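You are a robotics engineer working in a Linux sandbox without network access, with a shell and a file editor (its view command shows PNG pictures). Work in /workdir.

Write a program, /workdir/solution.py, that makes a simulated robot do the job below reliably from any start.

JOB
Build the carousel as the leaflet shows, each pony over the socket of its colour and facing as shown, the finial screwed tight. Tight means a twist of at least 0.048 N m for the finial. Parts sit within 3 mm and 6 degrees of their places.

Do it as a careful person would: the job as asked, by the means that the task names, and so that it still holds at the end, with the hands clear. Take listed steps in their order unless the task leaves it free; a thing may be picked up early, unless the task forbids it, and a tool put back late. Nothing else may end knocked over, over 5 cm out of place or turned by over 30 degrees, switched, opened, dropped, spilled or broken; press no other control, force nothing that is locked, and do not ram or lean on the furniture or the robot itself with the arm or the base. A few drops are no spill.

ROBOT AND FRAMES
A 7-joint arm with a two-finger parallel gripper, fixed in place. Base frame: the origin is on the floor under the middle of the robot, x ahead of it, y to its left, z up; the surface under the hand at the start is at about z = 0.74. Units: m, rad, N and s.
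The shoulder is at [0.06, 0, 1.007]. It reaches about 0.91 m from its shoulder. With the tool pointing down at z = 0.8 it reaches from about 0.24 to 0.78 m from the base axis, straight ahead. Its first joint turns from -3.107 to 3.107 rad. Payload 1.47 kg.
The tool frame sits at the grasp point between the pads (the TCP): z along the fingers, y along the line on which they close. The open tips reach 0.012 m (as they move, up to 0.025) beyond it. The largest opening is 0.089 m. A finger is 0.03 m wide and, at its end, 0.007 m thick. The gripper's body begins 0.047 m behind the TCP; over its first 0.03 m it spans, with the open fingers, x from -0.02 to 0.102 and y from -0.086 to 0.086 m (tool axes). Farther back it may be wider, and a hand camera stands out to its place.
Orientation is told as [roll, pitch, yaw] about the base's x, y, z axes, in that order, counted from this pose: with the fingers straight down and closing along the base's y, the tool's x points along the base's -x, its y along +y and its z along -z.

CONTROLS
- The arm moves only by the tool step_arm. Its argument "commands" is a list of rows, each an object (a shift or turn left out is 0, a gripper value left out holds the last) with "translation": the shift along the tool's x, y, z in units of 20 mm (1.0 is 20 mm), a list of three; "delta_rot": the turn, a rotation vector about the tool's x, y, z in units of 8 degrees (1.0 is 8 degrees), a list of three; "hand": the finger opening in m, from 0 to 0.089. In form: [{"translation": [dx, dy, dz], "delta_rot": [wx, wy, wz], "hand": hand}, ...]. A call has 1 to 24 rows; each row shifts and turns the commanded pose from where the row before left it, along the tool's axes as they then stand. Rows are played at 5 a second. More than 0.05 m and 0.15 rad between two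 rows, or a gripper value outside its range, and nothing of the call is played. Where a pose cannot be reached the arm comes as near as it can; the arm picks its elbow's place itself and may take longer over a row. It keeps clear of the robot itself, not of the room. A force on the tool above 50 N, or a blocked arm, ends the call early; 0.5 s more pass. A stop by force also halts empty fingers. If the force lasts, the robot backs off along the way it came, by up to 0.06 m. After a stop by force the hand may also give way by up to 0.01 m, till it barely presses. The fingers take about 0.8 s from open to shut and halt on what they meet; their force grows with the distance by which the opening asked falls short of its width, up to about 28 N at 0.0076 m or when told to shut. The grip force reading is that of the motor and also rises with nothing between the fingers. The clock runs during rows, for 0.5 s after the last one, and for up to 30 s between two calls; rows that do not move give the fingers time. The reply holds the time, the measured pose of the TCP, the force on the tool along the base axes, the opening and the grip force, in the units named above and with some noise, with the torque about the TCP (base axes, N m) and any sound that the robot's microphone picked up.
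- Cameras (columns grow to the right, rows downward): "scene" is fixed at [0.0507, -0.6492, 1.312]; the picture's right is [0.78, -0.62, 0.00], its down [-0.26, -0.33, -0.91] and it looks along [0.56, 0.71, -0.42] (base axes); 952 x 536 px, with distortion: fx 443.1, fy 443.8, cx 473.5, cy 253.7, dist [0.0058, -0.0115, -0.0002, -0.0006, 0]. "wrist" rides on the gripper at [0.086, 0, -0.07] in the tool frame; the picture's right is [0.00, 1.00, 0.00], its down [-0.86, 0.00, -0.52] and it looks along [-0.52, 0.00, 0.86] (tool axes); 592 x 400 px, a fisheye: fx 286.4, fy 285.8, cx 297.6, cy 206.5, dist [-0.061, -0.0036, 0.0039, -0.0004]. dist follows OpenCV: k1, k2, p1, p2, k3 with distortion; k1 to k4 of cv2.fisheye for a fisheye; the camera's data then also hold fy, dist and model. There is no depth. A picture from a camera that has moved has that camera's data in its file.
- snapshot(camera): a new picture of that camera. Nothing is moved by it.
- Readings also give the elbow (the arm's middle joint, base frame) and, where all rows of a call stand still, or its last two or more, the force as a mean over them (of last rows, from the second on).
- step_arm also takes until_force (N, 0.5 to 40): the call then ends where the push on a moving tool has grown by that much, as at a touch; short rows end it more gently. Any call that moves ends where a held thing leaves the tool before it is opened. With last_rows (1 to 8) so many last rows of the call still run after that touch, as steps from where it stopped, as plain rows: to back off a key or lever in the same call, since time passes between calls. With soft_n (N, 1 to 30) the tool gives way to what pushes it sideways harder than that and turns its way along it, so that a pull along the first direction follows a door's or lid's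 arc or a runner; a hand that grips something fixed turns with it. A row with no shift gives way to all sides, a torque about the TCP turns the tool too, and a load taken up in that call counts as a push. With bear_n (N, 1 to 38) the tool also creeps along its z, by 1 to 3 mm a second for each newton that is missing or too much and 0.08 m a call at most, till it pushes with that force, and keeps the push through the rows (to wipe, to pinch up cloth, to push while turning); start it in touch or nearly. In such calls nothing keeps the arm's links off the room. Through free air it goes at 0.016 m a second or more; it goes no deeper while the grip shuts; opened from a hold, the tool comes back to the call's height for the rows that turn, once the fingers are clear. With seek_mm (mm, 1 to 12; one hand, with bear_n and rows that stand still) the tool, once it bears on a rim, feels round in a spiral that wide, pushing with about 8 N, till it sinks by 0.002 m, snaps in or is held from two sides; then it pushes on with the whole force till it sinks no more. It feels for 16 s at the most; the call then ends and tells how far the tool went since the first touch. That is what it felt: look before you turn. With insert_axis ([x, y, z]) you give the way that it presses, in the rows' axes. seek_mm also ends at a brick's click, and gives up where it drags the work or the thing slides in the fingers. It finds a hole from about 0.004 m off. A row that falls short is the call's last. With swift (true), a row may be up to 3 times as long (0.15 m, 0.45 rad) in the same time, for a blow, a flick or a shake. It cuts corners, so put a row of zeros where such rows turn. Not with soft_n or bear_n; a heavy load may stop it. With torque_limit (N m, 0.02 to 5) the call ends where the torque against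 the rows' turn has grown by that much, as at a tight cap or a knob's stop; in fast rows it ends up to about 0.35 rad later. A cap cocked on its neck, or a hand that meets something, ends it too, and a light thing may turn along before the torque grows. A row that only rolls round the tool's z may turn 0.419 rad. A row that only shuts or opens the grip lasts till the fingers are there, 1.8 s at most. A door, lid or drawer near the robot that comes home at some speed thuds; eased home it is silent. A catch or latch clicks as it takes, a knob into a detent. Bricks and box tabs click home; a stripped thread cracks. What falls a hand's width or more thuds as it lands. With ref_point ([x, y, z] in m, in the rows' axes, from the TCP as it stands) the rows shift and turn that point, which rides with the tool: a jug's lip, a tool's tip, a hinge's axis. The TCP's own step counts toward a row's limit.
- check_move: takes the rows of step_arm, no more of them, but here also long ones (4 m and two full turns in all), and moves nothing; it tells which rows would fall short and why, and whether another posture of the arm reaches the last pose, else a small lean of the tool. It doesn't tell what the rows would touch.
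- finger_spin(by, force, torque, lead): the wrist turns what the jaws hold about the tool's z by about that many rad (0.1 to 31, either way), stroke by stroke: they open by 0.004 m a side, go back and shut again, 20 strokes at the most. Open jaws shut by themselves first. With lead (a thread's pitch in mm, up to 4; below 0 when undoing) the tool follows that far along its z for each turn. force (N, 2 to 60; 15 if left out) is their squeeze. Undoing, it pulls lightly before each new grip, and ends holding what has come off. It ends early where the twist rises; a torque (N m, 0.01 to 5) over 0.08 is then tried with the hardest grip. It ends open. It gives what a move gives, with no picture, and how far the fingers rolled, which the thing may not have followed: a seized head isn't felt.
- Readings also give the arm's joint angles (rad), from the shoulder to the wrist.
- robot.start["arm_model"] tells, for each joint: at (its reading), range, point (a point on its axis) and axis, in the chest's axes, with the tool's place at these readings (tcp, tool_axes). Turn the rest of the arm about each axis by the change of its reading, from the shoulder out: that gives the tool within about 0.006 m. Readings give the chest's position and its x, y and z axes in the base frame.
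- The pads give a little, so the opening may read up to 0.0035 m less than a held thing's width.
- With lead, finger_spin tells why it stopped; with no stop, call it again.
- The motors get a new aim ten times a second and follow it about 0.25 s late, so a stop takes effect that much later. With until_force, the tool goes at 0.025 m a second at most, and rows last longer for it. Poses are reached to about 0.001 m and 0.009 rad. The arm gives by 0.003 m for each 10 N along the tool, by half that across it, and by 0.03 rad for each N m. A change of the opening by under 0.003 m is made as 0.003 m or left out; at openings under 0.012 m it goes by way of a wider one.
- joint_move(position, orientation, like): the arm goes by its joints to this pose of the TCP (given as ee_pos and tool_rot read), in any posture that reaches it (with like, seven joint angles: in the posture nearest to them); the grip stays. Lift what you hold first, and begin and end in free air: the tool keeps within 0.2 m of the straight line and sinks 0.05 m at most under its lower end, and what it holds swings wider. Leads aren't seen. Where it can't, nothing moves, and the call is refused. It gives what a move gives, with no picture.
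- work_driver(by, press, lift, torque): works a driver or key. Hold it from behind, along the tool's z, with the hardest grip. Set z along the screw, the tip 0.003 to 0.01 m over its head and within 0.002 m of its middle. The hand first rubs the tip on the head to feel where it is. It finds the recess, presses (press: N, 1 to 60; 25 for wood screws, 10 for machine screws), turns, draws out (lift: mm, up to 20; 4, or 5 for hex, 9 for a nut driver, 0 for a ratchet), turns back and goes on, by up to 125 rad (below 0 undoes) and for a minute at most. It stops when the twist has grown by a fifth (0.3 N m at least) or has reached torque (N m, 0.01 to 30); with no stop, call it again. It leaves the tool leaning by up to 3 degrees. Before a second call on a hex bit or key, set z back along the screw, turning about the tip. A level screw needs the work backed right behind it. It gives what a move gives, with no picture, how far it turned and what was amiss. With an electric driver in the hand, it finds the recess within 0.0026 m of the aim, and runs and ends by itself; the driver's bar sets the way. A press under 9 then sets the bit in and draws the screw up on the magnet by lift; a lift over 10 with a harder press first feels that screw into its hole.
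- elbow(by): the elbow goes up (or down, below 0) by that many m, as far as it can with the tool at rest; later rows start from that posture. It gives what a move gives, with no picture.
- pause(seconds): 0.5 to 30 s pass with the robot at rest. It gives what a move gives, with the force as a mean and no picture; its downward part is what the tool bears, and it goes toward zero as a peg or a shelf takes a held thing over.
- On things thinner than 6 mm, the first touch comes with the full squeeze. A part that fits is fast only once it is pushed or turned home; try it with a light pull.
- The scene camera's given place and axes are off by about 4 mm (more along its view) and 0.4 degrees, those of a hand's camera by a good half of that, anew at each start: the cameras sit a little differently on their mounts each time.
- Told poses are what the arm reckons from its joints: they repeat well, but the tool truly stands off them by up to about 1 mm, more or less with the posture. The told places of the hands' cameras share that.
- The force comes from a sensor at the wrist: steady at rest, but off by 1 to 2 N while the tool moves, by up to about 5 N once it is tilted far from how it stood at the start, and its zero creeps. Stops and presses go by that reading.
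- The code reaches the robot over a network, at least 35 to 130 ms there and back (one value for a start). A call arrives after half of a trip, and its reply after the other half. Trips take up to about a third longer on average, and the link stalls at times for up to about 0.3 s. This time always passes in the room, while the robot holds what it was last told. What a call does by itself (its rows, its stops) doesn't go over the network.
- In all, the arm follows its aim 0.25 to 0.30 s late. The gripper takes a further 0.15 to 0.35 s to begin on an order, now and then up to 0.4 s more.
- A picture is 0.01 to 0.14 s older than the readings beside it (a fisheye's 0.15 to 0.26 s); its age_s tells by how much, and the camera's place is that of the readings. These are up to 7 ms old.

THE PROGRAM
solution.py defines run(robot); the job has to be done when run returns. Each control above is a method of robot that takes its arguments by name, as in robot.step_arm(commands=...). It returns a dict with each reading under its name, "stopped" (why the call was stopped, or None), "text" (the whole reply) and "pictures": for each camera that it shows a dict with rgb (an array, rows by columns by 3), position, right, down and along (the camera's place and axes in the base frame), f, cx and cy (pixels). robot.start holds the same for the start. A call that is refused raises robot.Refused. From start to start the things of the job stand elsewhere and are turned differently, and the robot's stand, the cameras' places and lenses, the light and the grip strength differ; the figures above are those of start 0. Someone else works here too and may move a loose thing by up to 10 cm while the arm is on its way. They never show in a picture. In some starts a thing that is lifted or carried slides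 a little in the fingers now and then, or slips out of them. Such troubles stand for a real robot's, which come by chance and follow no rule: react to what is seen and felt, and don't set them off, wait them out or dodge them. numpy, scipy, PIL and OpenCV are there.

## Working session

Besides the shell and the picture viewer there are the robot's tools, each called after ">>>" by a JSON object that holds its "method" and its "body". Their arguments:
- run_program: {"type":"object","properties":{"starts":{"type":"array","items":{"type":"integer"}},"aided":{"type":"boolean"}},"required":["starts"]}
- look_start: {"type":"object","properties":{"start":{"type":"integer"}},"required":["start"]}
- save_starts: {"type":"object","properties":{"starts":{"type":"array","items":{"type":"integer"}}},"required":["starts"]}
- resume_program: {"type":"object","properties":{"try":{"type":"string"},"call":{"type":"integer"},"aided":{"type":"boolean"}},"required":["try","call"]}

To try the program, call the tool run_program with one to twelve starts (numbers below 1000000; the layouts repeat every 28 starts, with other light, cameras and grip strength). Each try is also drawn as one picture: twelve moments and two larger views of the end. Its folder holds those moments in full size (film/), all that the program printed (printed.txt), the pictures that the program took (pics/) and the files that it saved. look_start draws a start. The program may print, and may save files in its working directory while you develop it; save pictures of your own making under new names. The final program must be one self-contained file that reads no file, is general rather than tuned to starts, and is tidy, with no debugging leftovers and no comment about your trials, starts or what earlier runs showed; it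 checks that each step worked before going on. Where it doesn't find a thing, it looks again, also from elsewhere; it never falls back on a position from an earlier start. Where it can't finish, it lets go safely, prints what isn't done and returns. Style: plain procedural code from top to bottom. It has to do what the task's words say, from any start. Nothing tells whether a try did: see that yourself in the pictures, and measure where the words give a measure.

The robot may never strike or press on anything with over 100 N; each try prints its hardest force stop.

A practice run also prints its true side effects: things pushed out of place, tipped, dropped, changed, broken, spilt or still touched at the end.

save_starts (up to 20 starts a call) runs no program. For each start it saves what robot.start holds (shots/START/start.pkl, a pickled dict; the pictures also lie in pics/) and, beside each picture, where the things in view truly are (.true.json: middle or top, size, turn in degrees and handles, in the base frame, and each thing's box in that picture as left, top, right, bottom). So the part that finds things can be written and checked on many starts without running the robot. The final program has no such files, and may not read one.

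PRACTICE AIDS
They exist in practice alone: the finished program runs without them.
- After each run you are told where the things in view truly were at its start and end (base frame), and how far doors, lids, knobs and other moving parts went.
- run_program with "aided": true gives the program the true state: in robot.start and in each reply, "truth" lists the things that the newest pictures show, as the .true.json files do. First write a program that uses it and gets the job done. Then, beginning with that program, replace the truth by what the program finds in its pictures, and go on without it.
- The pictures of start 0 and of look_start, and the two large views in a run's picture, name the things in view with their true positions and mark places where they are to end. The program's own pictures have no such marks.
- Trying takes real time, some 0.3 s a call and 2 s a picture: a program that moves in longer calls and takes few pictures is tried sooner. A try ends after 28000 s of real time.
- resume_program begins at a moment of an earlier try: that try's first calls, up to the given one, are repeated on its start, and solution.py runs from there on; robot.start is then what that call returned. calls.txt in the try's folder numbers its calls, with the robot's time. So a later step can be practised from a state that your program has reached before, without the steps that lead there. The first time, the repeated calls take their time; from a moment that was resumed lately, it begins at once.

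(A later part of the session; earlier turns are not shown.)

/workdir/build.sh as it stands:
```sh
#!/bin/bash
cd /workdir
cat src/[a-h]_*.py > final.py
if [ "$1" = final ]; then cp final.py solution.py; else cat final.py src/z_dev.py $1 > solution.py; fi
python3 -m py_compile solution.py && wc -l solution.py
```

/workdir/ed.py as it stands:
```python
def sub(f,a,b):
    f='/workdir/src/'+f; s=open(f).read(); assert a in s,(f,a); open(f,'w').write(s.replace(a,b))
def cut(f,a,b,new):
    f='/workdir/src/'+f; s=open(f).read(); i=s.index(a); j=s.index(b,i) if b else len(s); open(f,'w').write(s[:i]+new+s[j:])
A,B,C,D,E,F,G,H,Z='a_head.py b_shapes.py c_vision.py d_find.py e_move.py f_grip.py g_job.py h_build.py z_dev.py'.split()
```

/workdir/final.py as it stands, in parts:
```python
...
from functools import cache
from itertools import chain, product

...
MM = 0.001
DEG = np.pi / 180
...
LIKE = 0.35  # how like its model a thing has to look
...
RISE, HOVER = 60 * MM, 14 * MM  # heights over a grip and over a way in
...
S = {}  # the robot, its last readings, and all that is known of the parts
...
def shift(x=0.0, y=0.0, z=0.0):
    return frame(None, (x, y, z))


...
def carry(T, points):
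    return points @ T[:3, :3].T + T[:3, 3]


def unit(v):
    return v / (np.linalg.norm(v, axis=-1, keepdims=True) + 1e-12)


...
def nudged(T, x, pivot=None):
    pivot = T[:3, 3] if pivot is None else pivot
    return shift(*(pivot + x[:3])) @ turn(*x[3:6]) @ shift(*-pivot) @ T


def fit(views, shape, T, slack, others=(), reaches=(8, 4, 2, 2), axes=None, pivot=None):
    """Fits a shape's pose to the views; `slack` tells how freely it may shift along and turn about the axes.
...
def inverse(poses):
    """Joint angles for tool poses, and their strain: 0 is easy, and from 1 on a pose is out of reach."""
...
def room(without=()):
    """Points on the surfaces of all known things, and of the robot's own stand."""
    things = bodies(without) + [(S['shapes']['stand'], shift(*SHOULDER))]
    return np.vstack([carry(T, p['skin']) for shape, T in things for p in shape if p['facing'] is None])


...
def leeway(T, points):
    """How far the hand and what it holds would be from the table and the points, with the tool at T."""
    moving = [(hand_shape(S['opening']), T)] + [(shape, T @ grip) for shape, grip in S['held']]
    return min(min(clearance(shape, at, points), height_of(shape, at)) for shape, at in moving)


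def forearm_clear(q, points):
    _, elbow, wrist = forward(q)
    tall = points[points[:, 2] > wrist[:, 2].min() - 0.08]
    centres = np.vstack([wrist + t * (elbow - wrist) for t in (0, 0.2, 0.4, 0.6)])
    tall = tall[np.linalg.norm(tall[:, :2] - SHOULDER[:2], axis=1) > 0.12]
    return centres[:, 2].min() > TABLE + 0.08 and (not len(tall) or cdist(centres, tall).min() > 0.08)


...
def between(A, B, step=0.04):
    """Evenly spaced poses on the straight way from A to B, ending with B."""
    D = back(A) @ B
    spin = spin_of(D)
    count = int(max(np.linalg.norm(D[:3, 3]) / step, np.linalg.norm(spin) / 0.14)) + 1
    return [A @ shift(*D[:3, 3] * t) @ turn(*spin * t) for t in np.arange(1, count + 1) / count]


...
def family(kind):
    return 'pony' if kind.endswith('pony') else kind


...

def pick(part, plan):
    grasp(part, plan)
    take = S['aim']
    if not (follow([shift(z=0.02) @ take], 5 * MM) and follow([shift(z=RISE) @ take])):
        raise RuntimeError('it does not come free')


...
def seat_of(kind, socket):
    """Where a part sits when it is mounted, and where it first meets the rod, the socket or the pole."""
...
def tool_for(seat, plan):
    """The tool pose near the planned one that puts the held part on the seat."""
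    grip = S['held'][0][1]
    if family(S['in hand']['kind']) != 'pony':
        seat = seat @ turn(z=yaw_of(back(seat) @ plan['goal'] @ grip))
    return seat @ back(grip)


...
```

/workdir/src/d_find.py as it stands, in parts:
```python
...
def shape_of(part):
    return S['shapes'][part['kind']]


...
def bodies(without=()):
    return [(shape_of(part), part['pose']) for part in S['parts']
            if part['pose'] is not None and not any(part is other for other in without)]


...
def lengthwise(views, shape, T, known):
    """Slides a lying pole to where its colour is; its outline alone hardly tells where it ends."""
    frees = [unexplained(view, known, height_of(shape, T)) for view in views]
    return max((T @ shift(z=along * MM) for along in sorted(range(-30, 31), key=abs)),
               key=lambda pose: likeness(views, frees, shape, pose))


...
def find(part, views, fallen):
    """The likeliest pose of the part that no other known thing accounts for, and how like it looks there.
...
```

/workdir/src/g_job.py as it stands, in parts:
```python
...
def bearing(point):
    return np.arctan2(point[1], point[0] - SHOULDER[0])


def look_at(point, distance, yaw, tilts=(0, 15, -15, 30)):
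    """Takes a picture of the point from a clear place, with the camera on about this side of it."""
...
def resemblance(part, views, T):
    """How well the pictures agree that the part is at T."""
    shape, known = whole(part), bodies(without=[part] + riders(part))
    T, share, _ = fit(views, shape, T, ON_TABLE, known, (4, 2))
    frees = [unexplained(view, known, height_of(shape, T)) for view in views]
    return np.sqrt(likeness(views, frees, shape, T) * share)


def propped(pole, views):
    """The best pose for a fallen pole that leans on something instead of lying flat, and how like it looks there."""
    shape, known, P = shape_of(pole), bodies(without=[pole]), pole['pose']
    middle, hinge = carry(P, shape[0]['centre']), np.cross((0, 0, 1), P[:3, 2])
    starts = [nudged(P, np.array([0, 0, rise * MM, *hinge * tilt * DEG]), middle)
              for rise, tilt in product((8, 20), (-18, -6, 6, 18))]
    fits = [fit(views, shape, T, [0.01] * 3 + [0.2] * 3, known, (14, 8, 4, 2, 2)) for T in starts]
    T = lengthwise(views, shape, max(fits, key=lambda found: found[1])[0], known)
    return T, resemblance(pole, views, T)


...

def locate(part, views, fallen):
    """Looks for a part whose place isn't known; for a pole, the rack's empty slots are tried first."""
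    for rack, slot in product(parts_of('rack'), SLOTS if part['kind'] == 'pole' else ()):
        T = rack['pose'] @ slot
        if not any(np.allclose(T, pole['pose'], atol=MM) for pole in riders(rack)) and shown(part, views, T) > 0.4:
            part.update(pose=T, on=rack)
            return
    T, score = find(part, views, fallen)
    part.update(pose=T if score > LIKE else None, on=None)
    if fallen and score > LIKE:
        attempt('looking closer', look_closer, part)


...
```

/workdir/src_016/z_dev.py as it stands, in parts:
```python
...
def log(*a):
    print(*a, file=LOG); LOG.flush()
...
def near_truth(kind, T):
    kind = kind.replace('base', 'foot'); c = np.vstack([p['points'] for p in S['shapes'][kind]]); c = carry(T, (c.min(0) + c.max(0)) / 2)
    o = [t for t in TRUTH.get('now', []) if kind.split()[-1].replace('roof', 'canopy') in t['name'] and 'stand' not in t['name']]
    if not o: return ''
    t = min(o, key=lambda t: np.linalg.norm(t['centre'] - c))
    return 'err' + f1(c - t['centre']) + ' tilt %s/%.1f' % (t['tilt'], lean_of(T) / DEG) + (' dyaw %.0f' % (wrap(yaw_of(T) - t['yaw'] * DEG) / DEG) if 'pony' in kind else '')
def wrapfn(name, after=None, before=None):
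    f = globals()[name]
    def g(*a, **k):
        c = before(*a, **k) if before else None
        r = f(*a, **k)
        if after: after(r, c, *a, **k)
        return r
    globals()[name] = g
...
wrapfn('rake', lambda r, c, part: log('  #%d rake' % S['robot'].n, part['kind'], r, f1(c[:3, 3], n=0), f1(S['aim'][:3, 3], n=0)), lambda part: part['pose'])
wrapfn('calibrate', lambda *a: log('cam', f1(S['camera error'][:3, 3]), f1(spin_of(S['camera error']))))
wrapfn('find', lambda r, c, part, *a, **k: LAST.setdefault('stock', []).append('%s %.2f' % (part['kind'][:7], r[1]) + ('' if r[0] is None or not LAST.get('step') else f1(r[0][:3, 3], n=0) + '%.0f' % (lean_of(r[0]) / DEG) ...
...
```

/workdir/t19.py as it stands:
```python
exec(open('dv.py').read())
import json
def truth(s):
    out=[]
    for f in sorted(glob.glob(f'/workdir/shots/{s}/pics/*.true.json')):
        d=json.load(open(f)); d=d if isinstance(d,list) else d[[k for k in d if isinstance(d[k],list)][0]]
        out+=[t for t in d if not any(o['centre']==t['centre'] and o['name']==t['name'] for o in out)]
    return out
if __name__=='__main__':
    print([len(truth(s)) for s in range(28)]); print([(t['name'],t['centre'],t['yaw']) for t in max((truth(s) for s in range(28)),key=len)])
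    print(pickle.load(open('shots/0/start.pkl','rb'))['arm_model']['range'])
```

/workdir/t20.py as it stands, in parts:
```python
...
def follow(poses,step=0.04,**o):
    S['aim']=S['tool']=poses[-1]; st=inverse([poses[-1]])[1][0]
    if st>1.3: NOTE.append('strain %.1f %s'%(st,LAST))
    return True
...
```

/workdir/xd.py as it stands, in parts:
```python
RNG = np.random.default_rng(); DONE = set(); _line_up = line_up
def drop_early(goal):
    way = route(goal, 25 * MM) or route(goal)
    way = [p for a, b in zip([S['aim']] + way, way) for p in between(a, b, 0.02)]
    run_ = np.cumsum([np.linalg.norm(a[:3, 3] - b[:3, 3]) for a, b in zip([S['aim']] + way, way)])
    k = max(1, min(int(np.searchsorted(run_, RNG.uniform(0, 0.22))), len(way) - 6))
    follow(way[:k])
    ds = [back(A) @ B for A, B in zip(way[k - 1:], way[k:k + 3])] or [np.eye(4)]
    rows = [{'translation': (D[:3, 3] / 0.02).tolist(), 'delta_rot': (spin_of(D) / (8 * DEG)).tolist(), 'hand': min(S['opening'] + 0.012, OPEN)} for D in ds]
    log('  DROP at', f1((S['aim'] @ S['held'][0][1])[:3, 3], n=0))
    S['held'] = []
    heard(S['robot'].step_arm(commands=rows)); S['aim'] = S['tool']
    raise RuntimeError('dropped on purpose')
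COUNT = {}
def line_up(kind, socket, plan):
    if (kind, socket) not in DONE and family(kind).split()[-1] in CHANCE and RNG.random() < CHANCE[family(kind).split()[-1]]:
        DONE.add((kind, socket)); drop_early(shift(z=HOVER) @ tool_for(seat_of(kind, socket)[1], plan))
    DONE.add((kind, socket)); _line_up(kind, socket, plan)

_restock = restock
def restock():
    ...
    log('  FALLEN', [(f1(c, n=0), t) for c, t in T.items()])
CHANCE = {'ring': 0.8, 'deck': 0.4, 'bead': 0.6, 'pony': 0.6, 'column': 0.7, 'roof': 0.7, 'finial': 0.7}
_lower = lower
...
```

```bash
cd /workdir && python3 - <<'E'
from ed import *
cut(G,"def propped(pole, views):","def locate(","""def pole_lie(pole, views, P):
    \"\"\"How a fallen pole near P lies, flat or propped up on something, and how like it looks there.\"\"\"
    shape, known = shape_of(pole), bodies(without=[pole])
    middle, hinge = carry(P, shape[0]['centre']), np.cross((0, 0, 1), P[:3, 2])
    starts = [nudged(P, np.array([0, 0, rise * MM, *hinge * tilt * DEG]), middle)
              for rise, tilt in product((8, 20), (-18, -6, 6, 18))]
    fits = [fit(views, shape, T, [0.01] * 3 + [0.2] * 3, known, (14, 8, 4, 2, 2)) for T in starts]
    poses = [lengthwise(views, shape, T, known) for T in (P, max(fits, key=lambda found: found[1])[0])]
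    flat, propped = (resemblance(pole, views, T) for T in poses)
    return (poses[1], propped) if propped > flat + 0.08 else (poses[0], flat)


def look_closer(part):
    \"\"\"Tells from three sides how a fallen part lies, since that is easily mistaken from afar.\"\"\"
    middle = carry(part['pose'], shape_of(part)[0]['centre'])
    views = [look_at(middle, 0.2, bearing(middle) + yaw * DEG, (-15, 0, 15)) for yaw in (130, 0, -130)]
    T, score = find(part, views, True)
    if part['kind'] == 'pole' and T is not None:
        T, score = pole_lie(part, views, T)
    part['pose'] = T if score > LIKE else None


""")
sub(H,"def line_up(kind, socket, plan):","""def carry_low():
    \"\"\"Brings the held part toward the carousel as close above the table as the other things allow.\"\"\"
    shape, grip = S['held'][0]
    toward = S['base']['pose'][:2, 3] - (S['aim'] @ grip)[:2, 3]
    distance = np.linalg.norm(toward) - 0.17 - max(p['radius'] for p in shape)
    start, points = shift(z=0.02) @ S['aim'], room()
    way = [shift(*unit(toward) * along) @ start for along in np.arange(0, distance, 0.015)]
    way = list(takewhile(lambda T: leeway(T, points) > 0.02 and inverse([T])[1][0] < 0.9
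                         and forearm_clear(inverse([T])[0], points), way))
    if len(way) > 2 and not follow([start, way[-1]]):
        raise RuntimeError('the arm was stopped on its way')


def line_up(kind, socket, plan):""")
sub(H,"        pick(part, plan)\n        line_up(","        pick(part, plan)\n        carry_low()\n        line_up(")
sub(A,"import chain, product","import chain, product, takewhile")
sub(Z,"wrapfn('calibrate'","""wrapfn('carry_low', lambda r, c: log('  low %.0f' % (1000 * np.linalg.norm(S['aim'][:2, 3] - c[:2, 3]))), lambda: S['aim'])
wrapfn('look_closer', lambda r, c, part: log('  closer', part['kind'], 'none' if part['pose'] is None else near_truth(part['kind'], part['pose']), LAST['stock'][-2:]))
wrapfn('calibrate'""")
s=open('xd.py').read()
s=s.replace("COUNT = {}\n","""_carry_low = carry_low; START = {}
def carry_low():
    kind = S['in hand']['kind']; key = LAST['step']
    if key not in START and RNG.random() < CHANCE.get(family(kind).split()[-1], 0):
        START[key] = RNG.uniform(0, 0.24); a = S['aim']; rec = []; global follow
        f = follow; follow = lambda P, *x, **k: rec.extend(P) or True
        _carry_low(); follow = f
        way = [p for u, v in zip([a] + rec, rec) for p in between(u, v, 0.02)]
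        n = int(START[key] / 0.02)
        if n < len(way) - 3: drop_along(way, n + 1)
        START[key] -= 0.02 * len(way); _carry_low()
    else:
        START[key] = None; _carry_low()
""")
s=s.replace("def drop_early(goal):","def drop_early(goal, dist):").replace("RNG.uniform(0, 0.22)","dist").replace("    follow(way[:k])\n","    drop_along(way, k)\ndef drop_along(way, k):\n    START[LAST['step']] = None; follow(way[:k])\n")
i=s.index("def line_up"); j=s.index("_restock = restock")
s=s[:i]+"""def line_up(kind, socket, plan):
    if START.get((kind, socket)) is not None: drop_early(shift(z=HOVER) @ tool_for(seat_of(kind, socket)[1], plan), max(START[kind, socket], 0))
    _line_up(kind, socket, plan)
"""+s[j:s.index("CHANCE = {")]+"CHANCE = {'ring': 0.3, 'deck': 0.3, 'pole': 0.5, 'bead': 0.5, 'pony': 0.7, 'column': 0.5, 'roof': 0.6, 'finial': 0.5}\n"
open('xe.py','w').write(s)
E
./build.sh xe.py; sed -i 's/^W=\[0\]/def straighten(s): pass\n_cl=carry_low\ndef carry_low():\n    a=S["aim"]; _cl(); NOTE.append("%.0f"%(1000*np.linalg.norm(S["aim"][:2,3]-a[:2,3])))\nW=[0]/' t20.py; (timeout 200 python3 t20.py 0 > /tmp/d0.txt 2>&1 &) ; timeout 200 python3 t20.py 1 > /tmp/d1.txt 2>&1; cat /tmp/d0.txt /tmp/d1.txt | tr -d '|' | tr -s ' '
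```

```text
1720 solution.py
0 79s 0 60 0 0 30 75 45 135 105 105 st purple 90 st pink po 0 0 75 75 0 0
2 64s 0 0 0 0 45 75 75 0 195 165 75 0 0 210 150 135 0
1 75s 0 0 45 60 90 105 0 60 165 210 255 30 0 105 165 0 0
3 65s 0 0 0 0 45 90 0 120 0 60 0 105 0 st yellow 90 195 525 0
```

```bash
cd /workdir && pkill -f t20.py; ./build.sh xe.py && tail -5 solution.py | cut -c1-160
```

```text
1720 solution.py
    for v in VIEWS[n0:]:
        for t in v['truth'] or []:
            if 8 < t['tilt'] and 'leaflet' not in t['name'] and t['centre'][2] < 0.79: T[tuple(t['centre'])] = t['name'][-4:], t['tilt']
    log('  FALLEN', [(f1(c, n=0), t) for c, t in T.items()])
CHANCE = {'ring': 0.3, 'deck': 0.3, 'pole': 0.5, 'bead': 0.5, 'pony': 0.7, 'column': 0.5, 'roof': 0.6, 'finial': 0.5}
```

>>> {"method": "run_program", "body": {"starts": [54,29,31,32], "aided": true}}

```text
start 54: the program ran to its end; ended at 2311 s after 1326 calls; force stops 0; side effects: none; picture: runs/020_start54/film.png
truly, at the start (base frame, m): carousel foot middle [0.417, 0.39, 0.84], turned -40.0 degrees; bearing ring middle [0.203, 0.479, 0.744], turned -16.0 degrees; carousel deck middle [0.333, 0.612, 0.757], turned 111.0 degrees; carousel pole middle [0.595, 0.404, 0.797], turned -44.0 degrees; short bead middle [0.568, 0.123, 0.746], turned 145.0 degrees; wooden pony middle [0.553, 0.193, 0.768], turned -100.0 degrees; carousel pole middle [0.626, 0.374, 0.797], turned -44.0 degrees; long bead middle [0.313, 0.296, 0.754], turned -168.0 degrees; wooden pony middle [0.393, 0.179, 0.768], turned -140.0 degrees; carousel pole middle [0.658, 0.343, 0.797], turned -44.0 degrees; short bead middle [0.539, 0.519, 0.746], turned 31.0 degrees; wooden pony middle [0.233, 0.359, 0.768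], turned -144.0 degrees; carousel pole middle [0.69, 0.313, 0.797], turned -44.0 degrees; long bead middle [0.748, 0.227, 0.754], turned -101.0 degrees; wooden pony middle [0.541, 0.05, 0.768], turned -157.0 degrees; striped column middle [0.158, 0.583, 0.781], turned 55.0 degrees
truly, at the end (base frame, m): carousel foot middle [0.417, 0.39, 0.84], turned -40.0 degrees; carousel deck middle [0.417, 0.389, 0.783], turned 84.0 degrees; carousel pole middle [0.364, 0.395, 0.827], turned -60.0 degrees; short bead middle [0.568, 0.123, 0.746], turned 145.0 degrees; wooden pony middle [0.553, 0.193, 0.768], turned -100.0 degrees; carousel pole middle [0.423, 0.445, 0.827], turned -154.0 degrees; long bead middle [-0.192, 0.058, 0.055], turned 160.0 degrees; wooden pony middle [0.393, 0.179, 0.768], turned -140.0 degrees; carousel pole middle [0.472, 0.383, 0.827], turned 50.0 degrees; short bead middle [0.422, 0.445, 0.793], turned 153.0 degrees; wooden pony middle [0.233, 0.359, 0.768], turned -144.0 degrees; carousel pole middle [0.413, 0.334, 0.827], turned 62.0 degrees; long bead middle [0.472, 0.383, 0.801], turned 32.0 degrees; wooden pony middle [0.541, 0.05, 0.768], turned -157.0 degrees; striped column middle [0.158, 0.582, 0.781], turned 55.0 degrees; striped canopy middle [0.094, 0.702, 0.765], turned 141.0 degrees
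deck: dropped on purpose
pole: dropped on purpose
pole: dropped on purpose
pole: it slipped from the fingers
pole: dropped on purpose
long bead: dropped on purpose
long bead: dropped on purpose
long bead: it is nowhere to be seen
long bead: it is nowhere to be seen
long bead: it is nowhere to be seen
long bead: it is nowhere to be seen
long bead: it is nowhere to be seen
long bead: it is nowhere to be seen
long bead: it is nowhere to be seen
long bead: it is nowhere to be seen
long bead: it is nowhere to be seen
Not mounted: long bead, short bead, purple pony, pink pony, green pony, yellow pony, column, roof, finial

start 29: the program ran to its end; ended at 3034 s after 1614 calls; force stops 0; side effects: none; picture: runs/020_start29/film.png
truly, at the start (base frame, m): carousel foot middle [0.385, 0.35, 0.84], turned -114.0 degrees; bearing ring middle [0.239, 0.235, 0.744], turned -159.0 degrees; carousel deck middle [0.315, 0.597, 0.757], turned -137.0 degrees; carousel pole middle [0.665, 0.348, 0.797], turned -76.0 degrees; short bead middle [0.487, 0.121, 0.746], turned -7.0 degrees; wooden pony middle [0.539, 0.074, 0.768], turned -130.0 degrees; carousel pole middle [0.676, 0.306, 0.797], turned -76.0 degrees; long bead middle [0.528, 0.46, 0.754], turned 72.0 degrees; wooden pony middle [0.461, 0.174, 0.768], turned -165.0 degrees; carousel pole middle [0.686, 0.263, 0.797], turned -76.0 degrees; short bead middle [0.633, 0.032, 0.746], turned -143.0 degrees; wooden pony middle [0.367, 0.122, 0.768], turned 123.0 degrees; carousel pole middle [0.697, 0.22, 0.797], turned -76.0 degrees; long bead middle [0.557, 0.029, 0.754], turned -68.0 degrees; wooden pony middle [0.581, -0.063, 0.768], turned -110.0 degrees; striped column middle [0.184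, 0.678, 0.781], turned 157.0 degrees
truly, at the end (base frame, m): carousel foot middle [0.385, 0.35, 0.84], turned -114.0 degrees; carousel deck middle [0.385, 0.35, 0.783], turned -108.0 degrees; carousel pole middle [0.402, 0.404, 0.827], turned 178.0 degrees; short bead middle [0.402, 0.403, 0.793], turned -41.0 degrees; wooden pony middle [0.37, 0.297, 0.813], turned -19.0 degrees; carousel pole middle [0.438, 0.333, 0.827], turned 28.0 degrees; long bead middle [0.332, 0.368, 0.801], turned 49.0 degrees; wooden pony middle [0.439, 0.335, 0.829], turned 70.0 degrees; carousel pole middle [0.367, 0.297, 0.827], turned 18.0 degrees; short bead middle [0.367, 0.297, 0.793], turned -63.0 degrees; wooden pony middle [0.399, 0.405, 0.813], turned 162.0 degrees; carousel pole middle [0.331, 0.368, 0.827], turned -141.0 degrees; long bead middle [0.438, 0.332, 0.801], turned -1.0 degrees; wooden pony middle [0.33, 0.365, 0.829], turned -109.0 degrees; striped column middle [0.15, 0.642, 0.755], turned -101.0 degrees; striped canopy middle [0.092, 0.487, 0.765], turned 48.0 degrees
ring: dropped on purpose
deck: it slipped from the fingers
pole: dropped on purpose
long bead: dropped on purpose
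long bead: it has slid in the fingers
pink pony: dropped on purpose
green pony: dropped on purpose
yellow pony: dropped on purpose
column: dropped on purpose
column: it is not where it was
column: it is not where it was
column: it is not where it was
column: it is not where it was
column: it is not where it was
column: it is not where it was
column: it is not where it was
column: it is not where it was
column: it is not where it was
Not mounted: column, roof, finial

start 31: the program ran to its end; ended at 3011 s after 1530 calls; force stops 0; side effects: none; picture: runs/020_start31/film.png
truly, at the start (base frame, m): carousel foot middle [0.469, 0.335, 0.84], turned -49.0 degrees; bearing ring middle [0.32, 0.4, 0.744], turned -174.0 degrees; carousel deck middle [0.394, 0.572, 0.757], turned -35.0 degrees; carousel pole middle [0.629, 0.229, 0.797], turned -32.0 degrees; short bead middle [0.809, 0.22, 0.746], turned -136.0 degrees; wooden pony middle [0.871, 0.133, 0.768], turned 101.0 degrees; carousel pole middle [0.666, 0.205, 0.797], turned -32.0 degrees; long bead middle [0.618, 0.294, 0.754], turned -121.0 degrees; wooden pony middle [0.759, 0.061, 0.768], turned 172.0 degrees; carousel pole middle [0.703, 0.182, 0.797], turned -32.0 degrees; short bead middle [0.708, 0.367, 0.746], turned -79.0 degrees; wooden pony middle [0.574, 0.038, 0.768], turned 51.0 degrees; carousel pole middle [0.74, 0.158, 0.797], turned -32.0 degrees; long bead middle [0.562, 0.154, 0.754], turned -75.0 degrees; wooden pony middle [0.378, 0.203, 0.768], turned -105.0 degrees; striped column middle [0.205, 0.666, 0.781], turned -162.0 degrees
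truly, at the end (base frame, m): carousel foot middle [0.468, 0.331, 0.84], turned -49.0 degrees; carousel deck middle [0.468, 0.331, 0.783], turned -109.0 degrees; carousel pole middle [0.487, 0.384, 0.827], turned -139.0 degrees; long bead middle [0.415, 0.349, 0.801], turned 125.0 degrees; wooden pony middle [0.483, 0.385, 0.813], turned 161.0 degrees; wooden pony middle [0.415, 0.346, 0.829], turned -109.0 degrees; striped canopy middle [0.468, 0.331, 0.908], turned -108.0 degrees; finial middle [0.468, 0.331, 0.948], turned -177.0 degrees; pole stand middle [0.685, 0.192, 0.752], turned -33.0 degrees; leaflet middle [0.78, 0.513, 0.873], turned -47.0 degrees
deck: dropped on purpose
long bead: it has slid in the fingers
short bead: dropped on purpose
purple pony: dropped on purpose
pink pony: dropped on purpose
pink pony: it had to be pushed into the open
pink pony: it had to be pushed into the open
yellow pony: dropped on purpose
yellow pony: it had to be pushed into the open
yellow pony: it had to be pushed into the open
yellow pony: it had to be pushed into the open
roof: dropped on purpose
finial: dropped on purpose
The carousel is built and the finial is tight.

start 32: the program ran to its end; ended at 2317 s after 1226 calls; force stops 0; side effects: none; picture: runs/020_start32/film.png
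truly, at the start (base frame, m): carousel foot middle [0.471, -0.051, 0.84], turned -86.0 degrees; bearing ring middle [0.299, -0.002, 0.744], turned 4.0 degrees; carousel deck middle [0.554, 0.165, 0.757], turned -68.0 degrees; carousel pole middle [0.526, -0.206, 0.797], turned -112.0 degrees; short bead middle [0.325, -0.328, 0.746], turned -7.0 degrees; wooden pony middle [0.39, -0.413, 0.768], turned -53.0 degrees; carousel pole middle [0.51, -0.247, 0.797], turned -112.0 degrees; long bead middle [0.3, -0.169, 0.754], turned -89.0 degrees; wooden pony middle [0.299, -0.111, 0.768], turned -21.0 degrees; carousel pole middle [0.494, -0.288, 0.797], turned -112.0 degrees; short bead middle [0.676, -0.332, 0.746], turned -138.0 degrees; wooden pony middle [0.603, -0.332, 0.768], turned 106.0 degrees; carousel pole middle [0.478, -0.329, 0.797], turned -112.0 degrees; long bead middle [0.38, -0.191, 0.754], turned 118.0 degrees; wooden pony middle [0.348, -0.245, 0.768], turned -163.0 degrees; striped column middle [0.546, 0.362, 0.781], turned 73.0 degrees
truly, at the end (base frame, m): carousel foot middle [0.472, -0.051, 0.84], turned -86.0 degrees; carousel deck middle [0.472, -0.051, 0.783], turned -154.0 degrees; wooden pony middle [0.423, -0.078, 0.813], turned -63.0 degrees; carousel pole middle [0.422, -0.076, 0.827], turned -19.0 degrees; wooden pony middle [0.52, -0.024, 0.813], turned 116.0 degrees; carousel pole middle [0.447, -0.001, 0.827], turned -75.0 degrees; long bead middle [0.447, -0.001, 0.801], turned -45.0 degrees; wooden pony middle [0.445, -0.002, 0.829], turned -154.0 degrees; striped column middle [0.472, -0.051, 0.841], turned -161.0 degrees; striped canopy middle [0.472, -0.051, 0.908], turned -132.0 degrees; finial middle [0.472,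 -0.051, 0.948], turned -92.0 degrees; pole stand middle [0.502, -0.267, 0.752], turned -112.0 degrees; leaflet middle [0.824, -0.047, 0.873], turned -88.0 degrees
ring: dropped on purpose
pole: dropped on purpose
pole: dropped on purpose
long bead: dropped on purpose
short bead: dropped on purpose
short bead: dropped on purpose
purple pony: dropped on purpose
yellow pony: dropped on purpose
column: dropped on purpose
The carousel is built and the finial is tight.
```

```bash
cd /workdir && grep -A14 "column dropped" runs/020_start29/log.txt | sed 's/search .*| \(.*\)/search \1/' | cut -c1-150; grep -B3 -A1 "long bead dropped" runs/020_start54/log.txt | tail -5 | cut -c1-120; echo; grep -h "closer" runs/020*/log.txt | sed 's/\[.*, /[/' | awk '{$1="";print}' | cut -c1-75 | sed 's/(.*)[0-9]*.\]//;' | head -0; grep -h "closer" runs/020*/log.txt | sed 's/ \[.*//; s/  closer //' | tr '\n' ';' | cut -c1-2200; echo; grep -h -A1 "rake\|pushed into" runs/020_start31/log.txt | grep rake; grep -h "slid in" -B1 runs/020*/log.txt | grep hold | cut -c1-140
```

```text
!!! #1152 column dropped on purpose
STEP column None #1152 t=2181 real=1512
  closer column err(-1.9 -5.1 -0.6) tilt 90/90.0 ['column 0.56(107 646 754)90', 'column 0.51(189 629 754)90']
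  #1191 search column 0.51(189 629 754)90
  FALLEN [('(150 642 755)', ('lumn', 90))]
STEP column None #1191 t=2253 real=1552
  plan tilt 45 slide 0 org (-49 0 69) j7 (0.9 -2.3) 1.2s
  #1200 measure column False 0.20 415 d (0.6 0.2 -0.0) 0.4 err(-1.2 -4.6 -0.6) tilt 90/90.0
!!! #1200 column it is not where it was
STEP column None #1200 t=2267 real=1560
  closer column err(3.5 -6.2 -0.6) tilt 90/90.0 ['column 0.49(188 630 754)90', 'column 0.46(194 628 754)90']
  #1238 search column 0.46(194 628 754)90
  FALLEN [('(150 642 755)', ('lumn', 90))]
STEP column None #1238 t=2341 real=1602
  plan tilt 45 slide 0 org (-49 0 69) j7 (0.9 -2.3) 1.0s
  low 0
  DROP at (312 296 819)
  #646 SOUND heard: thud
!!! #646 long bead dropped on purpose
STEP long bead 2 #646 t=1176 real=795

ring err(-1.3 -0.2 0.1) tilt 0/0.0;deck err(-1.4 0.0 0.0) tilt 0/0.0;pole err(-1.9 0.3 -0.0) tilt 90/90.0;long bead err(-1.3 0.0 -0.0) tilt 0/0.0;pink pony err(-1.5 -0.3 0.0) tilt 90/90.0 dyaw 0;green pony err(-1.2 -1.3 0.0) tilt 90/90.0 dyaw -0;yellow pony err(-1.3 0.4 0.0) tilt 90/90.0 dyaw -0;column err(-1.9 -5.1 -0.6) tilt 90/90.0;column err(3.5 -6.2 -0.6) tilt 90/90.0;column err(-1.8 -5.2 -0.6) tilt 90/90.0;column err(-1.8 -5.1 -0.6) tilt 90/90.0;column err(-1.6 -5.2 -0.6) tilt 90/90.0;column err(11.2 -7.7 -0.6) tilt 90/90.0;column err(-2.0 -5.1 -0.6) tilt 90/90.0;column err(-1.8 -4.9 -0.6) tilt 90/90.0;column err(-2.0 -5.1 -0.6) tilt 90/90.0;column err(-2.1 -5.2 -0.6) tilt 90/90.0;deck err(-0.5 -0.5 0.0) tilt 0/0.0;short bead err(-0.3 0.1 -0.0) tilt 0/0.0;purple pony err(-1.8 -0.9 0.0) tilt 90/90.0 dyaw 0;pink pony err(-0.2 -0.0 0.0) tilt 90/90.0 dyaw 0;pink pony err(0.1 0.0 0.0) tilt 90/90.0 dyaw 0;pink pony err(0.9 0.1 0.0) tilt 90/90.0 dyaw 0;yellow pony err(2.8 -1.1 -5.0) tilt 82/150.0 dyaw -42;yellow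 pony err(-0.9 -0.3 0.0) tilt 90/90.0 dyaw 0;yellow pony err(-1.5 -0.9 0.0) tilt 90/90.0 dyaw 0;yellow pony err(-0.7 -1.0 0.0) tilt 90/90.0 dyaw 0;roof ;finial ;ring err(-0.9 0.2 0.1) tilt 0/0.0;pole err(0.3 -1.1 -0.0) tilt 90/90.0;long bead err(0.1 0.8 0.3) tilt 90/90.0;short bead err(-0.2 -0.1 -0.0) tilt 180/0.0;short bead err(0.5 -0.4 -0.0) tilt 0/0.0;purple pony err(-0.2 0.4 0.0) tilt 90/90.0 dyaw 0;yellow pony err(-0.8 0.0 0.0) tilt 90/90.0 dyaw -0;column err(0.1 0.7 -0.6) tilt 90/90.0;deck err(-0.9 -0.7 -0.0) tilt 0/0.0;pole err(0.1 0.1 -0.0) tilt 90/90.0;pole err(-0.0 -0.4 -0.0) tilt 90/90.0;pole err(0.3 0.0 -0.0) tilt 90/90.0;long bead err(-0.2 -0.8 0.3) tilt 90/90.0;

  #788 rake pink pony True (746 257 748) (752 284 830)
  #842 rake pink pony True (711 264 748) (721 289 830)
  #1104 rake yellow pony True (648 166 778) (645 131 851)
  #1158 rake yellow pony True (661 140 748) (601 128 830)
  #1211 rake yellow pony True (663 136 748) (653 136 831)
  #472 hold 0.26/0.65 58 d (-3.1 0.0 5.3) (-0.0 -0.0 -0.0) w 18.8 err(-2.3 -1.7 -5.7) tilt 0/0.1
  #298 hold 0.43/0.62 55 d (-2.9 0.2 4.9) (-0.0 -0.0 -0.0) w 18.7 err(-2.2 -1.0 -5.1) tilt 0/0.1
```

```bash
cd /workdir && cat build.sh && wc -l src/*.py && cat dv.py && cat ed.py
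```

```text
#!/bin/bash
cd /workdir
cat src/[a-h]_*.py > final.py
if [ "$1" = final ]; then cp final.py solution.py; else cat final.py src/z_dev.py $1 > solution.py; fi
python3 -m py_compile solution.py && wc -l solution.py
  124 src/a_head.py
  139 src/b_shapes.py
  225 src/c_vision.py
  161 src/d_find.py
  183 src/e_move.py
  148 src/f_grip.py
  165 src/g_job.py
  446 src/h_build.py
   87 src/k.py
   89 src/z_dev.py
 1767 total
exec(open('off.py').read()); exec(open('src/g_job.py').read()); exec(open('src/h_build.py').read())
def loadrun(run):
    V,S['white']=pickle.load(open(f'/workdir/runs/{run}/views.pkl','rb')); out={}
    for v in V:
        v['raw']=cv2.imdecode(v['raw'],1); v['eye']=v['told']@V[-1]['cam']; v['held']=[(S['shapes'][v['step'][0]],g) for g in v['grip']]
        out[v['n']]=v
    S['camera error']=V[-1]['cam']
    return out
def use(v):
    S['parts']=__import__('copy').deepcopy(v['parts']); S['held']=list(v['held']); return v if 'labels' in v else develop(v)
def show(v,scale=1,crop=None):
    use(v); im=overlay(v,bodies()+[(s,v['tool']@g) for s,g in v['held']],scale,crop).copy(); cv2.putText(im,str(v['n']),(4,14),0,0.5,(0,255,255),1); return im
def f1(v,k=1000,n=1): return '('+' '.join('%.*f'%(n,x*k) for x in np.ravel(v))+')'
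def truth_err(v,kind,T):
    kind=kind.replace('base','foot'); c=np.vstack([p['points'] for p in S['shapes'][kind]]); c=carry(T,(c.min(0)+c.max(0))/2)
    o=[t for t in v['truth'] or [] if kind.split()[-1].replace('roof','canopy') in t['name'] and 'stand' not in t['name']]
    if not o: return None,None
    t=min(o,key=lambda t:np.linalg.norm(t['centre']-c)); return c-t['centre'],t
def state(run,n):
    S.update(pickle.load(open(f'/workdir/runs/{run}/state_{n}.pkl','rb'))); S['opening']=0.04; S['tool']=S['aim']
def sub(f,a,b):
    f='/workdir/src/'+f; s=open(f).read(); assert a in s,(f,a); open(f,'w').write(s.replace(a,b))
def cut(f,a,b,new):
    f='/workdir/src/'+f; s=open(f).read(); i=s.index(a); j=s.index(b,i) if b else len(s); open(f,'w').write(s[:i]+new+s[j:])
A,B,C,D,E,F,G,H,Z='a_head.py b_shapes.py c_vision.py d_find.py e_move.py f_grip.py g_job.py h_build.py z_dev.py'.split()
```

```bash
cd /workdir && cat src/a_*.py src/b_*.py
```

```text
"""Builds the toy carousel: ring, deck, poles, beads, ponies, column, roof and finial, in the leaflet's order.

Every part is modelled as a set of convex, coloured pieces. The same models serve to find the parts in the
hand camera's pictures, to measure them on the table and in the fingers, and to keep the hand clear of them.
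Poses are 4 x 4 matrices; a part's own frame has its origin under its bore and z along the bore.
"""
from functools import cache
from itertools import chain, product, takewhile

import cv2
import numpy as np
from scipy.spatial import ConvexHull
from scipy.spatial.distance import cdist
from scipy.spatial.transform import Rotation

MM = 0.001
DEG = np.pi / 180
TABLE = 0.74

# The robot.
SHOULDER = np.array([0.06, 0.0, 1.007])
UPPER_ARM = np.array([0.0525, 0, 0.293])
FOREARM = np.array([-0.0775, 0, 0.3425])
WRIST_TO_TOOL = np.array([-0.076, 0, 0.2468])
CAMERA = np.array([0.086, 0, -0.07])
SIGHT = np.array([-0.35, 0, 0.937])  # the line from the camera on which things are looked at
OPEN = 0.088
IN_VIEW = 7  # this many of the hand's pieces show in its own camera

# Seeing.
NONE, RED, BLUE, GREEN, YELLOW, PINK, PURPLE, WOOD, BORE, IVORY, BLACK = range(11)
HUES = {RED: (-13, 12), BLUE: (205, 238), GREEN: (95, 160), PINK: (305, 346), PURPLE: (248, 292)}
BLUR = 0.1  # pixels by which a part may look too large or too small
LIKE = 0.35  # how like its model a thing has to look
# Arcs to look over the table from: radius, height, first bearing, and the hand's yaw and tilt.
TOURS = [(0.48, 1.06, -45, -90, 12), (0.56, 1.08, -60, 180, 0), (0.4, 1.04, -60, 0, 20)]

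# The carousel; lengths and heights are in mm.
SOCKETS = [('purple', PURPLE, 'long bead'), ('pink', PINK, 'short bead'),
           ('green', GREEN, 'long bead'), ('yellow', YELLOW, 'short bead')]
SOCKET_RADIUS, SOCKET_FLOOR, SOCKET_TOP = 56, 35, 46.6
BELLY = 13  # the height of a pony's belly, which rests on its bead
ON_ROD, ROD_TOP = {'ring': 18, 'deck': 26, 'column': 60, 'roof': 143, 'finial': 193}, 201
LENGTHS = {'pole': 104, 'long bead': 28, 'short bead': 12, 'column': 83}
ROUND = ('foot', 'ring', 'pole', 'long bead', 'short bead', 'finial')
STOCK = (['foot', 'roof', 'deck', 'leaflet', 'full rack', 'column'] + [name + ' pony' for name, _, _ in SOCKETS]
         + ['finial'] + [bead for _, _, bead in SOCKETS] + ['ring'])
STEPS = ([('ring', None), ('deck', None)] + [('pole', i) for i in range(4)]
         + [(bead, i) for i, (_, _, bead) in enumerate(SOCKETS)]
         + [(name + ' pony', i) for i, (name, _, _) in enumerate(SOCKETS)]
         + [('column', None), ('roof', None), ('finial', None)])
DECK_YAW = 122 * DEG  # from the line to the robot; turned so, the deck has every socket within the wrist's range
TWIST, PITCH = 0.08, 1.25  # the finial's tightening torque in N m, and its thread's pitch
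ATTEMPTS = 10

# Grips, in mm: the width that the pads close on, the heights between which a part is that wide, and where to aim.
GRIPS = {'ring': (38, 0, 8, (7, 6, 5, 4)), 'deck': (32, 8, 34, (26, 23)), 'pole': (8, 4, 100, (88, 78)),
         'long bead': (19, 1, 27, (20, 16)), 'short bead': (19, 1, 11, (11, 9, 7)),
         'pony': (53, 13, 23, (20, 17, 14)), 'column': (29, 0, 83, (70, 60)), 'roof': (27, 31, 50, (45, 43)),
         'finial': (26, 0, 14, (11, 8))}
# Degrees by which a grip may be turned round the bore of a part that isn't round.
SPINS = {'pony': [0], 'deck': [0, 180], 'column': np.arange(22.5, 360, 45), 'roof': range(15, 360, 30)}
# Where the hand can't follow, a part may slide this many mm down its rod or pole, or drop on the table.
SLIDES = {'ring': (0, 25, 50, 70), 'deck': (0, 25, 45), 'long bead': (0, 15, 30), 'short bead': (0, 15, 30),
          'column': (0, 15)}
DROPS = {'short bead': (0, 4, 7), 'finial': (0, 4)}
LENGTHWISE = 45 * MM  # a grip wider than this is one on a pony's chest and tail
APPROACH, RELEASE, NARROW = 18 * MM, 9 * MM, 5 * MM  # how much wider than a part the fingers open
MARGIN, AMPLE, TIP_GAP = 4 * MM, 16 * MM, 1.2 * MM  # the hand's least and best gap to things, and least to the table
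RISE, HOVER = 60 * MM, 14 * MM  # heights over a grip and over a way in
STROKES = (55 * MM, 28 * MM)  # how far a part that can't be gripped is pushed

S = {}  # the robot, its last readings, and all that is known of the parts


# ---------------------------------------------------------------- poses

def frame(R=None, p=(0, 0, 0)):
    T = np.eye(4)
    if R is not None:
        T[:3, :3] = R
    T[:3, 3] = p
    return T


def turn(x=0.0, y=0.0, z=0.0):
    return frame(cv2.Rodrigues(np.array([x, y, z], float))[0])


def shift(x=0.0, y=0.0, z=0.0):
    return frame(None, (x, y, z))


def back(T):
    return frame(T[:3, :3].T, -T[:3, :3].T @ T[:3, 3])


def carry(T, points):
    return points @ T[:3, :3].T + T[:3, 3]


def unit(v):
    return v / (np.linalg.norm(v, axis=-1, keepdims=True) + 1e-12)


def spin_of(T):
    return Rotation.from_matrix(T[:3, :3]).as_rotvec()


def yaw_of(T):
    return np.arctan2(T[1, 0], T[0, 0])


def lean_of(T):
    return np.arccos(np.clip(T[2, 2], -1, 1))


def wrap(angle):
    return (angle + np.pi) % (2 * np.pi) - np.pi


def aim(yaw, tilt=0.0):
    """The tool pointing down with its camera toward yaw; a positive tilt raises the camera."""
    return turn(z=yaw) @ turn(y=-tilt) @ np.diag([1.0, -1, -1, 1])

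# ---------------------------------------------------------------- shapes (drawn in mm)

SLOTS = [shift(x * MM, 0, 5 * MM) for x in (-66, -22, 22, 66)]


def piece(points, colour=NONE, facing=None):
    """A convex piece. One with `facing` is paint on another piece and is seen from that side only."""
    points = np.array(points, float) * MM
    if facing is not None:
        facing = unit(np.array(facing, float))
        points = np.vstack([points - 0.05 * MM * facing, points + 0.05 * MM * facing])
    hull = ConvexHull(points)
    centre = (points.min(0) + points.max(0)) / 2
    radius = np.linalg.norm(points - centre, axis=1).max()
    step = np.clip(radius / 12, 3 * MM, 6 * MM) if radius < 0.12 else 14 * MM
    skin = [points]
    for a, b, c in points[hull.simplices]:
        n, m = (int(np.linalg.norm(e) / step) + 1 for e in (b - a, c - a))
        i, j = np.mgrid[0:n + 1, 0:m + 1].reshape(2, -1, 1) / np.reshape([n, m], (2, 1, 1))
        skin.append((a + i * (b - a) + j * (c - a))[(i + j)[:, 0] <= 1.001])
    skin = np.vstack(skin)
    skin = skin[np.unique(np.round(skin / step), axis=0, return_index=True)[1]]
    return {'points': points[hull.vertices], 'planes': np.unique(hull.equations.round(6), axis=0), 'skin': skin,
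            'centre': centre, 'radius': radius, 'colour': colour, 'facing': facing}


def moved(shape, T):
    """A copy of a shape, drawn at the pose T."""
    return [{**p, 'points': carry(T, p['points']), 'skin': carry(T, p['skin']), 'centre': carry(T, p['centre']),
             'planes': p['planes'] @ back(T), 'facing': None if p['facing'] is None else T[:3, :3] @ p['facing']}
            for p in shape]


def lathe(profile, sides=24, at=(0, 0), arc=None):
    angles = np.arange(sides) * 2 * np.pi / sides if arc is None else np.linspace(*arc, sides + 1) * DEG
    return [(at[0] + r * np.cos(a), at[1] + r * np.sin(a), z) for r, z in profile for a in angles]


def slab(outline, y0, y1):
    return [(x, y, z) for x, z in outline for y in (y0, y1)]


def box(x0, x1, y0, y1, z0, z1):
    return slab([(x0, z0), (x1, z0), (x1, z1), (x0, z1)], y0, y1)


def stripes(profile, count, sides, slope):
    """Red paint on every other one of `count` sectors of a turned surface."""
    width = 360 / count
    return [piece(lathe(profile, sides, arc=(a, a + width)), RED, lathe([slope], 1, arc=(a + width / 2,) * 2)[0])
            for a in np.arange(0, 360, 2 * width)]


def pony_shape(colour):
    outlines = [[(-23.8, 13), (22.3, 13), (22.3, 27), (23.3, 31), (-21, 31), (-24.5, 29)],
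                [(-23.8, 0), (-14.8, 0), (-12.8, 13.2), (-23.8, 13.2)],
                [(14, 0), (22.8, 0), (22.3, 13.2), (13, 13.2)],
                [(-24.3, 29.2), (-30.5, 22.5), (-30.7, 14), (-28.3, 13.5), (-23.6, 20)],
                [(9, 30.8), (23.3, 30.8), (25, 40), (19.5, 52), (14.3, 46.5)],
                [(25, 40), (34, 37.8), (36.8, 42.5), (35.5, 45.5), (21.5, 56), (19, 51.5)]]
    saddle = [(-8.5, 31), (8.5, 31), (7.5, 21), (3.5, 18), (-3.5, 18), (-7.5, 21)]
    return ([piece(slab(outline, -8, 8), colour) for outline in outlines] +
            [piece([(x, 8 * side, z) for x, z in saddle], NONE, (0, side, 0)) for side in (-1, 1)])


def bead_shape(height, colour):
    return [piece(lathe([(7.7, 0), (9.3, 1.6), (9.3, height - 2), (7.3, height)]), colour)]


def leaflet_shape():
    """An A3 board leaning back from its lower edge, facing -x, with the boldest marks of its print."""
    sin, cos = np.sin(32 * DEG), np.cos(32 * DEG)

    def mark(colour, across, up, wide, high, arc=(0, 360)):
        ring = [(across + wide * np.cos(a), up + high * np.sin(a)) for a in np.linspace(*arc, 12) * DEG]
        return piece([(v * sin, -u, v * cos) for u, v in ring + [(across, up)]], colour, (-cos, 0, sin))

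    board = piece([(v * sin + t, u, v * cos) for u in (-210, 210) for v in (0, 310) for t in (0, 3)])
    return ([board, mark(BLUE, -158, 202, 25, 14), mark(BLUE, -24, 22, 28, 10, (170, 370)),
             mark(YELLOW, -153, 49, 9, 9), mark(YELLOW, -114, 85, 8, 8), mark(RED, -116, 175, 9, 9)] +
            [mark(RED, 127, 46, 32, 32, (a, a + 30)) for a in range(30, 390, 60)])


def part_shapes():
    sockets = [piece(lathe([(9.2, 7.7), (9.8, 8.4), (9.8, 19.6), (9.1, 20.4)], 24, at), colour)
               for at, (_, colour, _) in zip(lathe([(SOCKET_RADIUS, 0)], 4), SOCKETS)]
    roof = [(82, 0), (82, 6.5), (14, 30)]
    shapes = {
        'foot': [piece(lathe([(87.2, 0), (87.8, 0.6), (87.8, 10), (86.3, 11.6), (16, 18)], 64), BLUE),
                 piece(lathe([(4, 18), (4, 192), (2.3, 201)], 12))],
        'ring': [piece(lathe([(19, 0), (19, 8)], 32)), piece(lathe([(18.7, 8)], 32), IVORY, (0, 0, 1)),
                 piece(lathe([(4.6, 8.1)], 16), BORE, (0, 0, 1))],
        'deck': [piece(lathe([(77.4, 0), (78, 0.6), (78, 7), (77.4, 7.6)], 64), WOOD),
                 piece(lathe([(16, 7), (16, 34)]), WOOD)] + sockets,
        'rack': [piece(box(-85, 85, -22, 22, 0, 24.5), WOOD)],
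        'pole': [piece(lathe([(2.6, 0), (4, 1.4), (4, 102.6), (2.6, 104)], 16), YELLOW)],
        'long bead': bead_shape(28, BLUE),
        'short bead': bead_shape(12, RED),
        'column': [piece(lathe([(15.5, 0), (15.5, 83)], 8))] + stripes([(15.5, 0), (15.5, 83)], 8, 1, (1, 0))
        + stripes([(5, 83), (15.5, 83)], 8, 1, (0, 1)) + stripes([(5, 0), (15.5, 0)], 8, 1, (0, -1)),
        'roof': [piece(lathe(roof, 48))] + stripes(roof, 12, 4, (1, 3))
        + [piece(lathe([(14, 30), (14, 50)], 12))] + stripes([(14, 30), (14, 50)], 12, 1, (1, 0))
        + stripes([(5, 50), (14, 50)], 12, 1, (0, 1)),
        'finial': [piece(lathe([(11.9, 0), (12.8, 0.9), (12.8, 14), (6.5, 18.6)]), YELLOW),
                   piece(lathe([(6.5, 18.6), (2, 27.1), (1, 27.6)], 12), YELLOW)],
        'leaflet': leaflet_shape(),
        'stand': [piece(lathe([(85, -280), (85, 70)], 12))]}
    shapes.update({name + ' pony': pony_shape(colour) for name, colour, _ in SOCKETS})
    shapes['base'] = shapes['foot'] + moved(shapes['deck'], shift(z=ON_ROD['deck'] * MM))
    shapes['full rack'] = sum((moved(shapes['pole'], slot) for slot in SLOTS), shapes['rack'])
    return shapes


def finger_reach(opening):
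    """How far the fingertips stand beyond the TCP; they swing on links as they open."""
    return np.sqrt(0.055 ** 2 - (opening / 2 - 0.009) ** 2) - 0.030


def hand_shape(opening):
    """The gripper in the tool frame, its four fingertip pieces first."""
    gap = round(opening / MM)
    if gap not in S['hands']:
        y, tip = gap / 2, finger_reach(gap * MM) / MM
        pad = [(-11, tip), (11, tip), (15, tip - 5), (15, tip - 38), (-15, tip - 38), (-15, tip - 5)]
        pieces = [slab(pad, s * y, s * (y + 7)) for s in (-1, 1)]
        pieces += [box(-15, 15, s * (y + 7), s * (y + 13), tip - 38, tip - 14) for s in (-1, 1)]
        pieces += [[(x, s * v, z) for v, z, w in ((y + 2, tip - 38, 15), (y + 19, tip - 38, 15), (y + 41, tip - 72, 8),
                                                  (y + 41, tip - 86, 8), (20, -60, 15)) for x in (-w, w)]
                   for s in (-1, 1)]
        pieces += [box(-21, 36, -52, 52, -48, -47) + box(-30, 36, -48, 48, -150, -125)
                   + box(-38, 38, -18, 18, -150, -125),
                   box(-57, -30, -18, 18, -130, -86),
                   slab([(99, -62), (73, -77), (88, -102), (114, -87)], -15, 15),
                   slab([(80, -88), (88, -100), (30, -135), (30, -118)], -6, 6),
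                   lathe([(40, -150), (56, -165), (56, -300)], 12)]
        S['hands'][gap] = [piece(points, BLACK) for points in pieces]
    return S['hands'][gap]
```

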